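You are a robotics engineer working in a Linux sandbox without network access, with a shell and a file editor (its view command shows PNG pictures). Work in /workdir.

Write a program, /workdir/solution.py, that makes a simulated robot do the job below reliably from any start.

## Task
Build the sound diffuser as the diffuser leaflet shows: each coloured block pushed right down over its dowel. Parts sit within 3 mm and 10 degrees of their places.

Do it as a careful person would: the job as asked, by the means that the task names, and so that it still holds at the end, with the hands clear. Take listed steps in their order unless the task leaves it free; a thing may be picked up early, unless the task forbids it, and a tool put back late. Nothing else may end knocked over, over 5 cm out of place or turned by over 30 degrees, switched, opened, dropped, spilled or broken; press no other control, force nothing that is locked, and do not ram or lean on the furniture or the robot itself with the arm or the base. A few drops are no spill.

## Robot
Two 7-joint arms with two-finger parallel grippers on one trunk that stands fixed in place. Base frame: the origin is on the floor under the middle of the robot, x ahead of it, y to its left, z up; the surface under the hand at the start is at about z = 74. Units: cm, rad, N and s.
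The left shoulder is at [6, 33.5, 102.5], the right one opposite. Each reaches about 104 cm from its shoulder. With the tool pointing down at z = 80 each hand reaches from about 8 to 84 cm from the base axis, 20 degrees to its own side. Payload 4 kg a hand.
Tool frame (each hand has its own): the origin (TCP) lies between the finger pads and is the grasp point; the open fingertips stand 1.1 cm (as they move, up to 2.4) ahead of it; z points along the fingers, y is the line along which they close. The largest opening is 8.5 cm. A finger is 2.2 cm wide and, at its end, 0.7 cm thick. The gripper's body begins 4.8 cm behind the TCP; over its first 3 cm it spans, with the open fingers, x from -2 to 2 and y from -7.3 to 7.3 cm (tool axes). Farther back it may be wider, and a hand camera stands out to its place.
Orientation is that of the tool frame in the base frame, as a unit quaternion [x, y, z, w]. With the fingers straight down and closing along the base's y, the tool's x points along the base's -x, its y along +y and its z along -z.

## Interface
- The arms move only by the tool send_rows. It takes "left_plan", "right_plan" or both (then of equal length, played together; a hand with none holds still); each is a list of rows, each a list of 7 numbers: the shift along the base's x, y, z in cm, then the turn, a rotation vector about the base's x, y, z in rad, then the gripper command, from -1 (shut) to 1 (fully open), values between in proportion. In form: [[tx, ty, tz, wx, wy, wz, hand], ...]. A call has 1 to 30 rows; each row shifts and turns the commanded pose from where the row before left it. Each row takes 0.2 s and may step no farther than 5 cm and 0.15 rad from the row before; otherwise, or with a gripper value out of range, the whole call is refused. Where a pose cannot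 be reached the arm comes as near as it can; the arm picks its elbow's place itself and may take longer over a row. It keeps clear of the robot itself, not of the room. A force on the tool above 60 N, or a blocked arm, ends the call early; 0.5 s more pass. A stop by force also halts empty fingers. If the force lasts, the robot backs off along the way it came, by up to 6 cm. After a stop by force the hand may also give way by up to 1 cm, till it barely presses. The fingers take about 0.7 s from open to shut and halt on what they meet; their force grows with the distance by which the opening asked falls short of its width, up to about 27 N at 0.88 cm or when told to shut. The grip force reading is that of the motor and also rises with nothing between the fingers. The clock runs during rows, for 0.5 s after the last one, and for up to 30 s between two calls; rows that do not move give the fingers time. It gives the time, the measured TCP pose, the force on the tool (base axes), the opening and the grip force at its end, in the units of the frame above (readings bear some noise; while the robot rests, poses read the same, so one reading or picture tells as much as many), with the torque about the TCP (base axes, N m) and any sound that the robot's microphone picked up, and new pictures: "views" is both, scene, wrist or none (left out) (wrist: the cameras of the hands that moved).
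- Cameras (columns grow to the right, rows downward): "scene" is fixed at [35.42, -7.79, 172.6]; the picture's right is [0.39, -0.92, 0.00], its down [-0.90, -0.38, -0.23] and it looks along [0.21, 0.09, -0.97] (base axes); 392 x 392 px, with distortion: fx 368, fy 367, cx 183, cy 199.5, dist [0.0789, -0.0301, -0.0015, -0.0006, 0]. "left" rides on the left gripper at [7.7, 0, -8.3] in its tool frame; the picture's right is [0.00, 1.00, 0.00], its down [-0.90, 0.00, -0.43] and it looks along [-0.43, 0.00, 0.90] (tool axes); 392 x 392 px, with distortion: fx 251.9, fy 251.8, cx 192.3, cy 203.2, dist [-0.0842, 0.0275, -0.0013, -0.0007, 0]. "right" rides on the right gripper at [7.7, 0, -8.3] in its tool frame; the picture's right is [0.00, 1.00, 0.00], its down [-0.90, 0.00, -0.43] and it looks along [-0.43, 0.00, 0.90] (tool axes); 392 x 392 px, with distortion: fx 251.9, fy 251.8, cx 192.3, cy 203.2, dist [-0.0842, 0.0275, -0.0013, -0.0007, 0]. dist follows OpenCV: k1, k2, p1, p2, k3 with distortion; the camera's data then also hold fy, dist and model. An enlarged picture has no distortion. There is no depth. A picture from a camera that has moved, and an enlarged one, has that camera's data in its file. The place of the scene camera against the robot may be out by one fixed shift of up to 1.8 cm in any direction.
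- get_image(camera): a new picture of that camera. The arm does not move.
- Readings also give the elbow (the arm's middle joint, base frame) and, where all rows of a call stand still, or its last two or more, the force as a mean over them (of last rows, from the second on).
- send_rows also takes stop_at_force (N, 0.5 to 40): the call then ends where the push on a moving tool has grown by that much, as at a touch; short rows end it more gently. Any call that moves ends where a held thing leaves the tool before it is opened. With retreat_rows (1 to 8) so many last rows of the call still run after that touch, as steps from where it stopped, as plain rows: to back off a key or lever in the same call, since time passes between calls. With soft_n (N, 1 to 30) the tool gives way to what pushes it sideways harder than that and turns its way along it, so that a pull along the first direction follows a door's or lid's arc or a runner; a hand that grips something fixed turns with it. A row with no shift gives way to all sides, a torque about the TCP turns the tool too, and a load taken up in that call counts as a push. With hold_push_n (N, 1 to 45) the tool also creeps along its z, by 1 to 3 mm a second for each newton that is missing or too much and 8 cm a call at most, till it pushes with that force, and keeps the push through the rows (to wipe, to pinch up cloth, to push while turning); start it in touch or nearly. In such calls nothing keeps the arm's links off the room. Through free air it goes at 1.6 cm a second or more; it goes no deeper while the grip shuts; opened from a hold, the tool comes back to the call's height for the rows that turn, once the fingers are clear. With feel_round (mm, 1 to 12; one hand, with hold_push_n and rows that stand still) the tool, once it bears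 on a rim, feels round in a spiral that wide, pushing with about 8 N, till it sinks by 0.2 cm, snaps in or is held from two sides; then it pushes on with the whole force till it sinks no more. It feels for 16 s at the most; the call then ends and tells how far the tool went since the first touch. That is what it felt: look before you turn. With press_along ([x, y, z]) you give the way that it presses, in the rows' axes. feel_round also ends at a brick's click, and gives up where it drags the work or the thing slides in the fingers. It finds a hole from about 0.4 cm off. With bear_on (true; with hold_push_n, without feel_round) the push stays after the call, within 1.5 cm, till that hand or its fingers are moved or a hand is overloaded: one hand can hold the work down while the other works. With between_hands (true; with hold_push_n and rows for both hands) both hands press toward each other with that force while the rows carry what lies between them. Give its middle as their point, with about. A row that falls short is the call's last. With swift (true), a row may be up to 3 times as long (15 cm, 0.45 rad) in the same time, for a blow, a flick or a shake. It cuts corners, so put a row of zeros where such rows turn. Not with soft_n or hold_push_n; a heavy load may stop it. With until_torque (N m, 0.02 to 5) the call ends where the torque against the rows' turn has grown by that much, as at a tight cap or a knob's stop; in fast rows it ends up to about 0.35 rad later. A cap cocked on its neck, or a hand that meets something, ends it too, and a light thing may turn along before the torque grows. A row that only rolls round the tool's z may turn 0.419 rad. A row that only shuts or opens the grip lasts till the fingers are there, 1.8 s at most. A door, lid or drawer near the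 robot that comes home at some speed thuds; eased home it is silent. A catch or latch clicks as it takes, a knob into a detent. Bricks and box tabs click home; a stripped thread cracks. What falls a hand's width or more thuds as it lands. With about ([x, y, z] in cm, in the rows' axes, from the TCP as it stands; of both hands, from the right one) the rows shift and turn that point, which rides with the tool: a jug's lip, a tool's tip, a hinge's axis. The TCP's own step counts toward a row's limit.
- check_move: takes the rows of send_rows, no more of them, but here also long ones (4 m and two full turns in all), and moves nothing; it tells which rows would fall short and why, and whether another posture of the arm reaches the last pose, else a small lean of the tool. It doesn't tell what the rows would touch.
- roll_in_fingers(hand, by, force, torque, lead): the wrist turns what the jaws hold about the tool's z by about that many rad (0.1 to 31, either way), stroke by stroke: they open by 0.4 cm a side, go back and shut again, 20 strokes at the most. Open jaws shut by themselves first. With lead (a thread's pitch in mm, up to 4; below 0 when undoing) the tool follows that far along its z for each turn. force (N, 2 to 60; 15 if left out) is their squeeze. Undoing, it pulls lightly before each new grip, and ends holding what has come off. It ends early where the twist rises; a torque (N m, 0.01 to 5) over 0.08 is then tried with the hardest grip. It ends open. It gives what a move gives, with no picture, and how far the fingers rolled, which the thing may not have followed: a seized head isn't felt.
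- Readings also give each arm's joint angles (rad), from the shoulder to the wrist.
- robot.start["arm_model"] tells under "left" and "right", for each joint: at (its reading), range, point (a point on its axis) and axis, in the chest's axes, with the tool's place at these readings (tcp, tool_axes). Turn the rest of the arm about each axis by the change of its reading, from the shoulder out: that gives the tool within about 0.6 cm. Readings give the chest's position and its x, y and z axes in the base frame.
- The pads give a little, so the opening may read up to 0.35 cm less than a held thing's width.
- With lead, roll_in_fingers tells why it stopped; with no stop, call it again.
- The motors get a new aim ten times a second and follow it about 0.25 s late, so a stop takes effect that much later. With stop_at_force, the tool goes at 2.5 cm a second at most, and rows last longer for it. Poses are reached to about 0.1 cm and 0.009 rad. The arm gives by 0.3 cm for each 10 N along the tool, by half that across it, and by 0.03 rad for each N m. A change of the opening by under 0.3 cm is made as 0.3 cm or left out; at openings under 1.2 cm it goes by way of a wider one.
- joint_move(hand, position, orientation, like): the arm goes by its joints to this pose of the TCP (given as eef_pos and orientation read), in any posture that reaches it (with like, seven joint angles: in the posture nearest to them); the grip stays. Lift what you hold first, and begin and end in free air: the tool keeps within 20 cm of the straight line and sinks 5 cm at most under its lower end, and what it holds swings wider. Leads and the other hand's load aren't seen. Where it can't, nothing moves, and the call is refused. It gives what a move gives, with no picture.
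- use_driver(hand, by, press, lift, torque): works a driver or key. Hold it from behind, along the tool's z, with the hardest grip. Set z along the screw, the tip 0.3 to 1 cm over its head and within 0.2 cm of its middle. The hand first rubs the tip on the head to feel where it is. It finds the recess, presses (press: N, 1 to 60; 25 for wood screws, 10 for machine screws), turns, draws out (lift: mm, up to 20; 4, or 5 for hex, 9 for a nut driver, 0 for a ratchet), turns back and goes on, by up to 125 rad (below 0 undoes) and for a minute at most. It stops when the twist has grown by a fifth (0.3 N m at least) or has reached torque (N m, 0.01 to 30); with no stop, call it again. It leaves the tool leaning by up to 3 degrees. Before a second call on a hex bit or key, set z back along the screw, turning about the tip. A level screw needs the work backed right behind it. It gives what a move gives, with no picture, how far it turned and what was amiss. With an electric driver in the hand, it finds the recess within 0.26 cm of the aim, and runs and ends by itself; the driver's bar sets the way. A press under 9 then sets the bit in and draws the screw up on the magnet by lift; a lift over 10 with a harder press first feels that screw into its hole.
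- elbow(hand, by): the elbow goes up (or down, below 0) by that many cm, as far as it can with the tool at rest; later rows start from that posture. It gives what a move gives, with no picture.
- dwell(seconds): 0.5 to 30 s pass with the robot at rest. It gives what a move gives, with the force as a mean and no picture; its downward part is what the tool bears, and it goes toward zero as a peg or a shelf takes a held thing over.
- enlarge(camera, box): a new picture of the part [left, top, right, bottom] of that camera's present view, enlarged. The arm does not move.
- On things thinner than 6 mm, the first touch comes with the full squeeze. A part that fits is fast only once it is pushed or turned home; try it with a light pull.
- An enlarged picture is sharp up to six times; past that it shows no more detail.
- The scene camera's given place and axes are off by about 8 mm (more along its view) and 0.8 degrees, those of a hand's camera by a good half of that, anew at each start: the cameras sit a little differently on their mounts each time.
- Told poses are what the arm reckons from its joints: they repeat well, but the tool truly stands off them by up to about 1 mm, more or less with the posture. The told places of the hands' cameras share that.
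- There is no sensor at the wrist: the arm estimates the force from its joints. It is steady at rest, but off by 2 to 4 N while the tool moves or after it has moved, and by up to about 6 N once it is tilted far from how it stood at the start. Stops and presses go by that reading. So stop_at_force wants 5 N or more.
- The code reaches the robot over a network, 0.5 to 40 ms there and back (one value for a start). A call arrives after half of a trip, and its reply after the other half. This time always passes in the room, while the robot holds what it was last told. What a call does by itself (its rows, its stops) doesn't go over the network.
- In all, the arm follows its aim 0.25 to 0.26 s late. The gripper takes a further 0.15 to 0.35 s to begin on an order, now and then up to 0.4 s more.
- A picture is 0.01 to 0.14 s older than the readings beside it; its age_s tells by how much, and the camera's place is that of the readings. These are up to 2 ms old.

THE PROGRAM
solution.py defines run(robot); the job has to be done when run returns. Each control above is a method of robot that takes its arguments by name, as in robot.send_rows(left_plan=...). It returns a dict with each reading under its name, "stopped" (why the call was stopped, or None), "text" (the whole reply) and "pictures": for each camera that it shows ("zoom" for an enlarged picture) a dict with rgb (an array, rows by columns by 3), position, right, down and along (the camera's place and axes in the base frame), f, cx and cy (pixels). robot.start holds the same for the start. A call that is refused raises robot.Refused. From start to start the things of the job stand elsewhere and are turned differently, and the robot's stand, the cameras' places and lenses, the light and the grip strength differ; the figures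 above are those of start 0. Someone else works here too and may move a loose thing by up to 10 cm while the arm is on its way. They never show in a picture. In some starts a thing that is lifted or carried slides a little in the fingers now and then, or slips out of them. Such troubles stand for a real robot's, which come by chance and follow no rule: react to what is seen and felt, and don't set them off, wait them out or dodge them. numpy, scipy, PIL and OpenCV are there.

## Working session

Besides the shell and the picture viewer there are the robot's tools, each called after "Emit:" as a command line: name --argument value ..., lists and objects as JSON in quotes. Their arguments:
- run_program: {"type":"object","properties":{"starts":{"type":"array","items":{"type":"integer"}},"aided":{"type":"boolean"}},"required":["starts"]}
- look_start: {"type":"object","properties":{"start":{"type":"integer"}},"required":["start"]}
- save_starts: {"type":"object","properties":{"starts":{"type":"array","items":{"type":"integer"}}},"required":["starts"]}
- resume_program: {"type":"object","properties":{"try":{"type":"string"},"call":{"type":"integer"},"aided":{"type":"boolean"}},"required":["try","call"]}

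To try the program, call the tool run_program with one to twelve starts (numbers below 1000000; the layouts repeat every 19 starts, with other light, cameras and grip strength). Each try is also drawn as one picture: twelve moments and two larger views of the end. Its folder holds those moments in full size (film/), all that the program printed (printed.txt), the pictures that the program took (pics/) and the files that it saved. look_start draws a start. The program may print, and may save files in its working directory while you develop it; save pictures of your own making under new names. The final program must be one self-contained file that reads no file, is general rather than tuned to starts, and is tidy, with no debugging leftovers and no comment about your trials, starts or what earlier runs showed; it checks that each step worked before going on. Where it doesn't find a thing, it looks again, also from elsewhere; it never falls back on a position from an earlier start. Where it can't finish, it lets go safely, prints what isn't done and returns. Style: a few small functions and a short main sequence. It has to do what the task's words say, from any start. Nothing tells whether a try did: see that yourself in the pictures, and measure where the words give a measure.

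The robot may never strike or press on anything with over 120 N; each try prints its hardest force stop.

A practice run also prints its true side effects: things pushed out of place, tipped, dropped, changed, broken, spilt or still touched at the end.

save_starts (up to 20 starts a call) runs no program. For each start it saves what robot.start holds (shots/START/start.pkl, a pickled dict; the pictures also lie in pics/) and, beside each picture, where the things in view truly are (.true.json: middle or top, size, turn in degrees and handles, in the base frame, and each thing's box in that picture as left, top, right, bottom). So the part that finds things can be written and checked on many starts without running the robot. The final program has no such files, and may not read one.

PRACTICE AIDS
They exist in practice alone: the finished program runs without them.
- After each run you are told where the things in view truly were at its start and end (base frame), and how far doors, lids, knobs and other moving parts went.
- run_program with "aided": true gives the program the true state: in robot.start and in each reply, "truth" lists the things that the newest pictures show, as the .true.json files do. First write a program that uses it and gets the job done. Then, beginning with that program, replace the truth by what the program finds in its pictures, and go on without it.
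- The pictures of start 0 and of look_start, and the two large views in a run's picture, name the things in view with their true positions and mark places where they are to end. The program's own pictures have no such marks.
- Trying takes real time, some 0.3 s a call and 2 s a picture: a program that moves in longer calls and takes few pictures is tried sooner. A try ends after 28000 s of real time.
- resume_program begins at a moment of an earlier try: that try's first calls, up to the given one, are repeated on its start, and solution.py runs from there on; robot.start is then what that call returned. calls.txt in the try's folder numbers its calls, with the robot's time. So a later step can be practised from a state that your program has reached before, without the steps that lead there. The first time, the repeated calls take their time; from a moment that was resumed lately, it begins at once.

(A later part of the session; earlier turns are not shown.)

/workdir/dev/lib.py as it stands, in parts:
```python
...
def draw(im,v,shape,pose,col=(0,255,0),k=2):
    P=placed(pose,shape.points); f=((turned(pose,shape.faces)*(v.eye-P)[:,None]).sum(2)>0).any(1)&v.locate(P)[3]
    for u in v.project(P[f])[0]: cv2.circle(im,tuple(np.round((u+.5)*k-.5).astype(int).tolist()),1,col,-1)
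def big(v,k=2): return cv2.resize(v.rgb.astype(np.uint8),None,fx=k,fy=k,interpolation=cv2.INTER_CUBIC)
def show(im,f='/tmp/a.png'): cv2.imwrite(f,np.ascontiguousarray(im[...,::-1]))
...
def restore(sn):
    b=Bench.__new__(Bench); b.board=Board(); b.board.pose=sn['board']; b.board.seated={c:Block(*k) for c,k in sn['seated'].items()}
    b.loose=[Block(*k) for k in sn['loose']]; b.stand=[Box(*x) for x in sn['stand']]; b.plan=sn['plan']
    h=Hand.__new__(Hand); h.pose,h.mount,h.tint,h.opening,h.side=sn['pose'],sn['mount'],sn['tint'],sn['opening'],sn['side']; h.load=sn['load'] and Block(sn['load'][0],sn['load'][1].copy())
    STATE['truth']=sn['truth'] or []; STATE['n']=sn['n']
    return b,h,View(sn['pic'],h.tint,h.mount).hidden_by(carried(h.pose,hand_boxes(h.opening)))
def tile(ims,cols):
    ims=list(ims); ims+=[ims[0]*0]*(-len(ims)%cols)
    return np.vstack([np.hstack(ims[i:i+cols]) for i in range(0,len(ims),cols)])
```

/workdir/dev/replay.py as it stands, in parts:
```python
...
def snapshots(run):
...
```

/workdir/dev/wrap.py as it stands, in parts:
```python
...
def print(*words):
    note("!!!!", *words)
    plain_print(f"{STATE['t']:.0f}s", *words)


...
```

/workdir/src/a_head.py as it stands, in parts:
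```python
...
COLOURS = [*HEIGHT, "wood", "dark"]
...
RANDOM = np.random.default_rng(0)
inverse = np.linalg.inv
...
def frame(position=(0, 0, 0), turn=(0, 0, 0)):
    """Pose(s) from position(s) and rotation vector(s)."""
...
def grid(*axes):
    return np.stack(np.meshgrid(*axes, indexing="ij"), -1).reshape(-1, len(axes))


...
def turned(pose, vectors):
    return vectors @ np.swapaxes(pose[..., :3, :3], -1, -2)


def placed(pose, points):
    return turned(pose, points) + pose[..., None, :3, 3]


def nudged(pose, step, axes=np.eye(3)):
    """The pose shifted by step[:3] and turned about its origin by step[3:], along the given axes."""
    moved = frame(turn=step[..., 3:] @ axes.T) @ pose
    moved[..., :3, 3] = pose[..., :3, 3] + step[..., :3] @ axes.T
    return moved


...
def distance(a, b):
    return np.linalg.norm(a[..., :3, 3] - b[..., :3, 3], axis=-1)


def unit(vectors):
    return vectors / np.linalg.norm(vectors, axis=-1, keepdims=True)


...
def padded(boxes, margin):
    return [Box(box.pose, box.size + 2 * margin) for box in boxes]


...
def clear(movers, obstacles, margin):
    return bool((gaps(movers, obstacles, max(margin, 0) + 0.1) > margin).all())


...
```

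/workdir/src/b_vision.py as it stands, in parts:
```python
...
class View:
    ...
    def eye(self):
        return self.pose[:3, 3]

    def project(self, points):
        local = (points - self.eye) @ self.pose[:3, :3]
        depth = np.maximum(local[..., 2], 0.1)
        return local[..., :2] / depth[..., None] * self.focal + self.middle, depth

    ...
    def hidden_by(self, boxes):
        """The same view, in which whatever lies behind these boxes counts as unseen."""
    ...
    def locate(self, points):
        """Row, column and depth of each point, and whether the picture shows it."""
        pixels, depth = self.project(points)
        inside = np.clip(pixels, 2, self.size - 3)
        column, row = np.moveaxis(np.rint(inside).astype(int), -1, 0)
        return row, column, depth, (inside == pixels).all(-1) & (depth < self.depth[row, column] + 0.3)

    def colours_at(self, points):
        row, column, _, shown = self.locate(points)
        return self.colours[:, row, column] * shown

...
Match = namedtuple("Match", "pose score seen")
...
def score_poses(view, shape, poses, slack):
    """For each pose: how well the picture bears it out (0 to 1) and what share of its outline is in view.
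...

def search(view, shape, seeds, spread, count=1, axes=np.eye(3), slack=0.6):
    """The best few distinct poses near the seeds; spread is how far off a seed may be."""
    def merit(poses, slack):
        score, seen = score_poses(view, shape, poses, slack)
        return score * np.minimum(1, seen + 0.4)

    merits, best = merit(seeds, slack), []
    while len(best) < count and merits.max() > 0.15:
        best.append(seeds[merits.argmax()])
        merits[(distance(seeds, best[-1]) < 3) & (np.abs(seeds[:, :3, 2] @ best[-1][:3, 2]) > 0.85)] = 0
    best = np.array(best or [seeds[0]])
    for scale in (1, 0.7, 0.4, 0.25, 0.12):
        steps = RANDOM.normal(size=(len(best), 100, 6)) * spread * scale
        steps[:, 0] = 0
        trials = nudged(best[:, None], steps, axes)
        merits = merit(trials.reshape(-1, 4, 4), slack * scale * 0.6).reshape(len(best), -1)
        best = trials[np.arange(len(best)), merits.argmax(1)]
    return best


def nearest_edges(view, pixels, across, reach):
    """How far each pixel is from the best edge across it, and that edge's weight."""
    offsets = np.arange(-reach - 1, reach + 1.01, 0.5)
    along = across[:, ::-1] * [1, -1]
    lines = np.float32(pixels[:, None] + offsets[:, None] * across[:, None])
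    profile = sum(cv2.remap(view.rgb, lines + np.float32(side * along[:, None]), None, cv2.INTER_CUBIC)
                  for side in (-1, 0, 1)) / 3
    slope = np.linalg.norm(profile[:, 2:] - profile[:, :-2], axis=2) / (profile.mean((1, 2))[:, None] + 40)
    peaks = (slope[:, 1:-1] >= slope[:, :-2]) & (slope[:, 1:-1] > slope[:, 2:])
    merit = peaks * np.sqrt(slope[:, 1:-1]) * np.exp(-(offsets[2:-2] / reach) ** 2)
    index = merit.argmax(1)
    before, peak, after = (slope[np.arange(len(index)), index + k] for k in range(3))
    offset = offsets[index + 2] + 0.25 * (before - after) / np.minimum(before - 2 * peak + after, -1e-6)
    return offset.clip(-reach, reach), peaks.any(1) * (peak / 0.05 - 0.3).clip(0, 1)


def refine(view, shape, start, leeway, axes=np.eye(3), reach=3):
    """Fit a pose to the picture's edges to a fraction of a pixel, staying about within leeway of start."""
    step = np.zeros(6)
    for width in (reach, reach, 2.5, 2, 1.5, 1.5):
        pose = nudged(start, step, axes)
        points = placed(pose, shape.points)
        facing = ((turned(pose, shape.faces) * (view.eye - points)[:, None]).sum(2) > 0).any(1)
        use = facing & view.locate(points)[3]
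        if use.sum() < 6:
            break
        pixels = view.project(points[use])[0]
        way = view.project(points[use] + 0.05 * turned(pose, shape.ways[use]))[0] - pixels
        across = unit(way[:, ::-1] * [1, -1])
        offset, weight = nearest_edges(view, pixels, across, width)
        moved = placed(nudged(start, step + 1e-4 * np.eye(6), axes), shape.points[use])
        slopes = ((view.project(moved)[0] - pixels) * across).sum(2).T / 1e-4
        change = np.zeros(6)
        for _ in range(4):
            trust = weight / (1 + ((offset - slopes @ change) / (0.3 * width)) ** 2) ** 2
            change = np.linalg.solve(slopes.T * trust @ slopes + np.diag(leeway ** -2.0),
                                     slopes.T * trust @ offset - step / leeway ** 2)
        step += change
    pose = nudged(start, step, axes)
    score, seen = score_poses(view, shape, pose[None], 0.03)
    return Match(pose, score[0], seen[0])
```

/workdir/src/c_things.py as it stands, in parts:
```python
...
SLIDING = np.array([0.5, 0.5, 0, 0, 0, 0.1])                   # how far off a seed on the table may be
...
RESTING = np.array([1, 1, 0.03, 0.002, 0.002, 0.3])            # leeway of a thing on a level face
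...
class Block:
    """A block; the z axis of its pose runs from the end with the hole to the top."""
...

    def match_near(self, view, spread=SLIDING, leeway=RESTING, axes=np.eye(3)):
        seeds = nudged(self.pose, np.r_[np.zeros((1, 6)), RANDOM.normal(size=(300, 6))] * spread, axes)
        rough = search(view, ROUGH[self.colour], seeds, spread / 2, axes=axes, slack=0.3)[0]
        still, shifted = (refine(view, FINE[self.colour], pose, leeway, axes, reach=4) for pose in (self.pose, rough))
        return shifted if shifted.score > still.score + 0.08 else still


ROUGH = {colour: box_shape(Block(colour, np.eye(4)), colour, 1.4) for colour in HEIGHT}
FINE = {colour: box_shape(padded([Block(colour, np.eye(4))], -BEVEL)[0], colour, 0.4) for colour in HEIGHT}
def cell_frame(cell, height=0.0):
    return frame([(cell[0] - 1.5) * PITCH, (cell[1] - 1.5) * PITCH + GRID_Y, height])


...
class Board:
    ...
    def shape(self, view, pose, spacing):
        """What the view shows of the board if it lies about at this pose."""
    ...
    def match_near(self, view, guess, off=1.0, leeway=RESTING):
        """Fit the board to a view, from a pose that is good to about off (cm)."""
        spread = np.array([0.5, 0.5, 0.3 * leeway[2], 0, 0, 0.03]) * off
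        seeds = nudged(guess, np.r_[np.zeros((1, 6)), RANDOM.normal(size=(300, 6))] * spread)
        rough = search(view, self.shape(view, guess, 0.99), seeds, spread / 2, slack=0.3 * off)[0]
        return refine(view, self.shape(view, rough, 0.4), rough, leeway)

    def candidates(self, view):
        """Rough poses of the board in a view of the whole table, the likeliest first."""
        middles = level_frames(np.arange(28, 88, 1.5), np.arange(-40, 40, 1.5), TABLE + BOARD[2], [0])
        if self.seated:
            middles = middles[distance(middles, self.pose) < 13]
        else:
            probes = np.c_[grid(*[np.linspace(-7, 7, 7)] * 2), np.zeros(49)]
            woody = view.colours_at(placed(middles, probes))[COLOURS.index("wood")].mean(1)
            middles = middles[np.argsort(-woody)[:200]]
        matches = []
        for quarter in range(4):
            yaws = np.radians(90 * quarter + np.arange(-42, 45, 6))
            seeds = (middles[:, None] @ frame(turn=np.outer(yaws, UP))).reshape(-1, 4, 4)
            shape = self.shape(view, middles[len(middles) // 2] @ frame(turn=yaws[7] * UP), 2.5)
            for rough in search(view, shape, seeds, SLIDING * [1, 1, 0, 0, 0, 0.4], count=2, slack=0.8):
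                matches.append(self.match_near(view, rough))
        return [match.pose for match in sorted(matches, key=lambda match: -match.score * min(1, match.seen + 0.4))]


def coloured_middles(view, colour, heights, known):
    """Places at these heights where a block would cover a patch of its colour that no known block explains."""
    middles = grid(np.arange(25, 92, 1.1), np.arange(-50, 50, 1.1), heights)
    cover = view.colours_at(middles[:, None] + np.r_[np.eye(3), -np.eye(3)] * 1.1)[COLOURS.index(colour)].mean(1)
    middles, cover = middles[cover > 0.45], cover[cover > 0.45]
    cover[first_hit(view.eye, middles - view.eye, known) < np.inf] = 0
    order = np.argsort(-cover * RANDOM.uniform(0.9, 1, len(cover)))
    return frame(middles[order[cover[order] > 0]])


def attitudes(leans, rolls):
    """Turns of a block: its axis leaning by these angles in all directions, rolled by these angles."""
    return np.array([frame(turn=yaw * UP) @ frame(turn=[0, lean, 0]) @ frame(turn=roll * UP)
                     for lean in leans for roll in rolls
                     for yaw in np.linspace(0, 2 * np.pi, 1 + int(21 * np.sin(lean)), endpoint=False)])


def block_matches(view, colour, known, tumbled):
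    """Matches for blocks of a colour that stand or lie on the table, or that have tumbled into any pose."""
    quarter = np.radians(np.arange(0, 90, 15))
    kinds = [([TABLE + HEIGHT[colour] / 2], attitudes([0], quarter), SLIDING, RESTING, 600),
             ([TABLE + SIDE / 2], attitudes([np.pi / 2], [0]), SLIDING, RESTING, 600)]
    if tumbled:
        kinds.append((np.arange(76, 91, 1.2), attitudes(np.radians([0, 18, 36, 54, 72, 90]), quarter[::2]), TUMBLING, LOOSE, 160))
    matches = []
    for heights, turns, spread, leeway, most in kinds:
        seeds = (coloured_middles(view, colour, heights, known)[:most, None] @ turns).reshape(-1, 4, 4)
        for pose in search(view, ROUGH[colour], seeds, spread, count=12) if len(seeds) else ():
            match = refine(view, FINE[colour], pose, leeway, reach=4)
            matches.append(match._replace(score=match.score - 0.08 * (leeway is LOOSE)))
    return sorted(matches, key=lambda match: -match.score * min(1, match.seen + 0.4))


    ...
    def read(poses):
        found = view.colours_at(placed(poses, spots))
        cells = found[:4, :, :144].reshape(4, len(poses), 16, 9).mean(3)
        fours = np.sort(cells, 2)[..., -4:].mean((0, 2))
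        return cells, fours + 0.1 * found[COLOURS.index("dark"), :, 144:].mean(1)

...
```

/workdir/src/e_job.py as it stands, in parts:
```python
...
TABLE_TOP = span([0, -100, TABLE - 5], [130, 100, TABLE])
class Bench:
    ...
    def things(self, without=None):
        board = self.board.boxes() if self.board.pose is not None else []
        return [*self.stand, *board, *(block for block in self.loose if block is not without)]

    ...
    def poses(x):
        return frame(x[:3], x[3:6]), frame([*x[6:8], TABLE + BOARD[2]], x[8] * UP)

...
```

```bash
cd /workdir && cp -r src src_v1 && python - <<'EOF'
import re
p='src/b_vision.py'; s=open(p).read()
i=s.index('def search(view, shape')
j=s.index('def nearest_edges')
s=s[:i]+'''def assess(views, shape, poses, slack):
    """score_poses over several views together."""
    scores, shares = np.swapaxes([score_poses(view, shape, poses, slack) for view in views], 0, 1)
    return (scores * shares).sum(0) / (shares.sum(0) + 1e-6), shares.mean(0)


def merit(score, seen):
    return score * np.minimum(1, seen + 0.4)


def search(views, shape, seeds, spread, count=1, axes=np.eye(3), slack=0.6):
    """The best few distinct poses near the seeds; spread is how far off a seed may be."""
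    merits, best = merit(*assess(views, shape, seeds, slack)), []
    while len(best) < count and merits.max() > 0.15:
        best.append(seeds[merits.argmax()])
        merits[(distance(seeds, best[-1]) < 3) & (np.abs(seeds[:, :3, 2] @ best[-1][:3, 2]) > 0.85)] = 0
    best = np.array(best or [seeds[0]])
    for scale in (1, 0.7, 0.4, 0.25, 0.12):
        steps = RANDOM.normal(size=(len(best), 100, 6)) * spread * scale
        steps[:, 0] = 0
        trials = nudged(best[:, None], steps, axes)
        merits = merit(*assess(views, shape, trials.reshape(-1, 4, 4), slack * scale * 0.6))
        best = trials[np.arange(len(best)), merits.reshape(len(best), -1).argmax(1)]
    return best


'''+s[j:]
i=s.index('def refine(view')
s=s[:i]+'''def edge_errors(view, shape, pose, neighbours, reach):
    """A row for each edge point in view: the offset of the picture's edge, its weight, and its change at the neighbouring poses."""
    points = placed(pose, shape.points)
    facing = ((turned(pose, shape.faces) * (view.eye - points)[:, None]).sum(2) > 0).any(1)
    use = facing & view.locate(points)[3]
    if use.sum() < 6:
        return np.zeros((0, 2 + len(neighbours)))
    pixels = view.project(points[use])[0]
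    way = view.project(points[use] + 0.05 * turned(pose, shape.ways[use]))[0] - pixels
    across = unit(way[:, ::-1] * [1, -1])
    changes = ((view.project(placed(neighbours, shape.points[use]))[0] - pixels) * across).sum(2)
    return np.column_stack([*nearest_edges(view, pixels, across, reach), *changes])


def refine(views, shape, start, leeway, axes=np.eye(3), reach=3):
    """Fit a pose to the pictures' edges to a fraction of a pixel, staying about within leeway of start."""
    step = np.zeros(6)
    for width in (reach, reach, 2.5, 2, 1.5, 1.5):
        pose, neighbours = nudged(start, step, axes), nudged(start, step + 1e-4 * np.eye(6), axes)
        errors = np.concatenate([edge_errors(view, shape, pose, neighbours, width) for view in views])
        offset, weight, slopes, change = errors[:, 0], errors[:, 1], errors[:, 2:] / 1e-4, np.zeros(6)
        for _ in range(4):
            trust = weight / (1 + ((offset - slopes @ change) / (0.3 * width)) ** 2) ** 2
            change = np.linalg.solve(slopes.T * trust @ slopes + np.diag(leeway ** -2.0),
                                     slopes.T * trust @ offset - step / leeway ** 2)
        step += change
    pose = nudged(start, step, axes)
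    score, seen = assess(views, shape, pose[None], 0.03)
    return Match(pose, score[0], seen[0])
'''
open(p,'w').write(s)

p='src/c_things.py'; s=open(p).read()
s=s.replace('''    def match_near(self, view, spread=SLIDING, leeway=RESTING, axes=np.eye(3)):''','''    def match_near(self, views, spread=SLIDING, leeway=RESTING, axes=np.eye(3)):''')
s=s.replace('rough = search(view, ROUGH','rough = search(views, ROUGH').replace('(refine(view, FINE[self.colour]','(refine(views, FINE[self.colour]')
s=s.replace('rough = search(view, self.shape','rough = search([view], self.shape').replace('return refine(view, self.shape','return refine([view], self.shape').replace('in search(view, shape, seeds, SLIDING','in search([view], shape, seeds, SLIDING')
s=s.replace('key=lambda match: -match.score * min(1, match.seen + 0.4))','key=lambda match: -merit(*match[1:]))')
i=s.index('def coloured_middles'); j=s.index('def attitudes')
s=s[:i]+'''def coloured_middles(views, colour, heights, things):
    """Free places at these heights where a block would cover a patch of its colour, the likeliest first."""
    middles = grid(np.arange(25, 92, 1.1), np.arange(-50, 50, 1.1), heights)
    probes = middles[:, None] + np.r_[np.eye(3), -np.eye(3)] * 1.1
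    found, shown = np.sum([(view.colours_at(probes)[COLOURS.index(colour)], view.locate(probes)[3]) for view in views], (0, 3))
    cover = found / (shown + len(views))
    middles, cover = middles[cover > 0.38], cover[cover > 0.38]
    for box in padded(things, 0.6):
        cover[(np.abs(placed(inverse(box.pose), middles)) < box.size / 2).all(1)] = 0
    order = np.argsort(-cover * RANDOM.uniform(0.9, 1, len(cover)))
    return frame(middles[order[cover[order] > 0]])


'''+s[j:]
s=s.replace('def block_matches(view, colour, known, tumbled)','def block_matches(views, colour, things, tumbled)').replace('coloured_middles(view, colour, heights, known)','coloured_middles(views, colour, heights, things)').replace('for pose in search(view, ROUGH','for pose in search(views, ROUGH').replace('match = refine(view, FINE','match = refine(views, FINE')
open(p,'w').write(s)
EOF
cat > dev/t5.py <<'EOF'
# tumbled search on the white block that lies on the build
exec(open('/workdir/dev/lib.py').read())
ims=[]
S={sn['n']:sn for sn in snapshots('8:9')}
for group in ((357,360,363,366),(370,373,376,379),(357,363),(370,376)):
    views=[]
    for n in group:
        b,h,v=restore(S[n]); views.append(v)
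    b.board.pose=b.board.match_near(v,b.board.pose,2.5).pose
    b.board.seated[(0,2)]=Block('white',cell_frame((0,2),5))
    t0=time.time(); views=[v.hidden_by(b.things()) for v in views]
    ms=block_matches(views,'white',b.things(),True)
    ms=[m for m in ms if clear([Block('white',m.pose)],[TABLE_TOP,*b.things()],-0.7)]
    print(group,round(time.time()-t0,1),[(round(float(m.score),2),round(float(m.seen),1),m.pose[:3,3].round(1).tolist(),round(np.degrees(np.arccos(abs(m.pose[2,2]))))) for m in ms[:3]])
    for v in views:
        im=big(v,1); draw(im,v,FINE['white'],ms[0].pose,k=1); ims.append(im)
show(tile(ims,4))
EOF
python dev/t5.py
```

```text
(357, 360, 363, 366) 6.3 [(0.69, 1.0, [45.2, 9.3, 83.9], 61)]
(370, 373, 376, 379) 6.3 [(0.75, 0.9, [45.1, 9.4, 83.9], 61)]
(357, 363) 3.4 [(0.67, 1.0, [45.2, 9.3, 83.9], 62), (0.09, 0.9, [45.5, 8.3, 88.1], 35)]
(370, 376) 3.3 [(0.75, 1.0, [45.1, 9.4, 83.9], 61)]
```

```bash
cd /workdir && python - <<'EOF'
import pickle,numpy as np
np.set_printoptions(suppress=True,precision=2,linewidth=200)
for s in (0,3,7,11,15):
    d=pickle.load(open(f'shots/{s}/start.pkl','rb'))
    print(s,d['left_eef_pos'],d['left_joint angles'],d['right_eef_pos'],d['right_joint angles'])
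for side in ('left','right'): print([j['range'] for j in d['arm_model'][side]['joints']] if 'joints' in d['arm_model'][side] else d['arm_model'][side])
for r in ('007_start0','008_start1','008_start5','008_start14'):
    log=pickle.load(open(f'runs/{r}/log.pkl','rb'))
    first=[x[2] for x in log if x[0]=='get_image'][0]
    rs=[x[2] for x in log if 'left_joint angles' in x[2]]
    for q in (rs[2],rs[-1]): print(r,q['left_eef_pos'],q['left_joint angles'],q['right_eef_pos'],q['right_joint angles'])
EOF
grep -l "0.628 -0.06" runs/008*/notes.txt; grep -h seated runs/007*/notes.txt runs/008*/notes.txt | sed 's/.*seated \[ */ /; s/\]/ /' | awk '{printf "%s,%s ", $3,$7}'
```

```text
0 [51.67, 16.89, 103.39] [-0.079, 0.525, -0.709, 1.325, 0.337, 1.412, 2.527] [55.58, -29.48, 97.94] [-0.489, 0.724, -1.054, 1.389, 0.625, 1.386, 2.571]
3 [46.61, 57.65, 103.02] [-0.178, 0.442, 0.581, 1.4, -0.243, 1.372, -2.379] [55.9, -33.61, 99.89] [0.508, 0.593, 0.911, 1.391, -0.468, 1.381, -2.735]
7 [42.7, 17.1, 106.37] [0.047, 0.255, -0.468, 1.538, 0.115, 1.379, 2.616] [49.06, -23.38, 104.2] [-0.403, 0.496, -0.991, 1.452, 0.414, 1.414, 2.545]
11 [43.81, 13.94, 107.46] [0.087, 0.316, -0.529, 1.435, 0.159, 1.433, 2.525] [54.95, -38.57, 98.29] [0.541, 0.712, 1.216, 1.454, -0.667, 1.433, -2.459]
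15 [50.47, 20.16, 100.57] [-0.38, 0.682, -1.204, 1.459, 0.637, 1.431, 2.309] [43.76, -14.1, 108.27] [-0.002, 0.332, -0.66, 1.414, 0.201, 1.464, 2.489]
{'at': [-0.38048, 0.68295, -1.20358, 1.4591, 0.63705, 1.43152, 2.3089], 'range': [[-3.05433, 3.05433], [-2.19911, 2.19911], [-3.05433, 3.05433], [0.03491, 2.53073], [-3.05433, 3.05433], [-2.04204, 2.04204], [-3.05433, 3.05433]], 'point': [[6.0, 33.0, -12.84], [5.8, 33.5, 0.0], [17.89, 39.02, 16.32], [29.88, 43.57, 33.01], [43.43, 27.92, 30.5], [50.48, 20.15, 29.03], [50.47, 20.14, 12.28]], 'axis': [[0.0, 0.0, -1.0], [-0.3714, 0.9285, 0.0], [0.586, 0.2344, 0.7757], [0.5389, 0.6022, -0.5891], [0.6667, -0.7323, -0.1387], [0.7394, 0.6732, 0.0001], [0.0002, -0.0001, -1.0]], 'slides': [False, False, False, False, False, False, False], 'tcp': [50.47, 20.14, -1.92], 'tool_axes': [[-1.0, -0.0004, -0.0002], [-0.0004, 1.0, -0.0001], [0.0002, -0.0001, -1.0]]}
{'at': [-0.00157, 0.33091, -0.66008, 1.41319, 0.20159, 1.46485, 2.48884], 'range': [[-3.05433, 3.05433], [-2.19911, 2.19911], [-3.05433, 3.05433], [0.03491, 2.53073], [-3.05433, 3.05433], [-2.04204, 2.04204], [-3.05433, 3.05433]], 'point': [[6.0, -33.0, -12.84], [6.0, -33.54, 0.0], [12.84, -34.19, 19.9], [19.3, -33.69, 39.92], [35.4, -20.59, 37.85], [43.75, -14.18, 36.74], [43.75, -14.16, 20.0]], 'axis': [[0.0, 0.0, 1.0], [0.0017, 1.0, 0.0], [-0.325, 0.0005, -0.9457], [-0.5786, 0.7909, 0.1993], [-0.7898, -0.6043, 0.1051], [-0.6076, 0.7942, 0.0002], [-0.0003, -0.0005, 1.0]], 'slides': [False, False, False, False, False, False, False], 'tcp': [43.75, -14.15, 5.79], 'tool_axes': [[-1.0, -0.0003, -0.0003], [-0.0003, 1.0, 0.0005], [0.0003, 0.0005, -1.0]]}
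007_start0 [36.03, 41.96, 103.0] [-0.712, 0.058, -0.438, 1.862, 0.024, 1.227, 2.508] [35.98, -42.08, 102.96] [-1.297, 0.126, -1.093, 1.854, 0.117, 1.227, 2.412]
007_start0 [35.91, 41.95, 102.97] [-1.33, 0.136, -1.136, 1.854, 0.126, 1.23, 2.402] [35.99, -41.99, 103.02] [-0.613, 0.054, -0.333, 1.862, 0.019, 1.23, 2.515]
008_start1 [36.07, 41.83, 103.07] [-0.534, 0.047, -0.255, 1.868, 0.012, 1.225, 2.517] [36.0, -42.09, 102.93] [-1.487, 0.379, -1.555, 1.848, 0.394, 1.306, 2.065]
008_start1 [35.97, 41.99, 103.04] [-0.909, 0.073, -0.651, 1.854, 0.047, 1.234, 2.487] [35.98, -42.05, 103.0] [-1.326, 0.143, -1.143, 1.85, 0.138, 1.234, 2.386]
008_start5 [35.99, 41.98, 102.98] [-0.88, 0.07, -0.618, 1.857, 0.042, 1.227, 2.491] [35.97, -42.01, 102.99] [-0.941, 0.075, -0.684, 1.855, 0.051, 1.229, 2.477]
008_start5 [36.03, 41.89, 103.06] [-1.459, 0.222, -1.363, 1.85, 0.229, 1.248, 2.276] [36.05, -41.93, 102.95] [-0.661, 0.056, -0.386, 1.862, 0.023, 1.227, 2.513]
008_start14 [35.99, 41.91, 103.02] [-0.572, 0.047, -0.291, 1.869, 0.016, 1.225, 2.52] [36.04, -41.94, 103.0] [-1.271, 0.131, -1.075, 1.848, 0.12, 1.234, 2.4]
008_start14 [36.0, 42.05, 102.94] [-0.541, 0.049, -0.258, 1.868, 0.016, 1.223, 2.515] [35.96, -41.94, 103.06] [-0.358, 0.04, -0.063, 1.873, 0.0, 1.229, 2.538]
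runs/008_start5/notes.txt
-0.169,s0.96 -0.151,s0.93 -0.09,s0.90 -0.174,s0.97 -0.145,s0.95 -0.059,s0.89 -0.081,s0.79 -0.1,s0.90 -0.109,s0.86 -0.093,s0.96 -0.014,s0.94 -0.015,s0.95 -0.037,s0.92 -0.046,s0.81 -0.023,s0.91 0.009,s0.87 -0.098,s0.95 -0.046,s0.92 -0.044,s0.92 -0.07,s0.93 -0.043,s0.89 -0.043,s0.91 0.029,s0.79 -0.134,s0.92 -0.128,s0.69 -0.058,s0.83 -0.006,s0.85 0.004,s0.88 0.04,s0.88 0.077,s0.89 0.078,s0.75 0.077,s0.75 -0.042,s0.94 -0.146,s0.92 -0.081,s0.90 -0.052,s0.95 -0.055,s0.90 -0.102,s0.84 -0.085,s0.68 -0.056,s0.84 -0.108,s0.73 -0.014,s0.83 -0.073,s0.93 -0.052,s0.73 0.048,s0.73 0.065,s0.92 0.04,s0.78 0.044,s0.92 -0.025,s0.96 -0.114,s0.91 -0.116,s0.95 -0.088,s0.89 -0.018,s0.89 0.,s0.89 -0.093,s0.88 -0.099,s0.80 -0.025,s0.83 -0.006,s0.94 -0.124,s0.95 -0.091,s0.93 -0.129,s0.90 -0.104,s0.96 -0.066,s0.75 -0.059,s0.81 -0.003,s0.75 -0.058,s0.90 -0.045,s0.75 -0.006,s0.84 -0.01,s0.88 0.058,s0.86 0.046,s0.88 0.021,s0.86 0.024,s0.73 -0.109,s0.92 -0.17,s0.93 -0.116,s0.90 -0.066,s0.91 -0.054,s0.85 -0.007,s0.66 -0.181,s0.82 -0.096,s0.76 -0.047,s0.78 -0.183,s0.78 -0.058,s0.70 -0.007,s0.91 0.13,s0.74 -0.007,s0.65 
```

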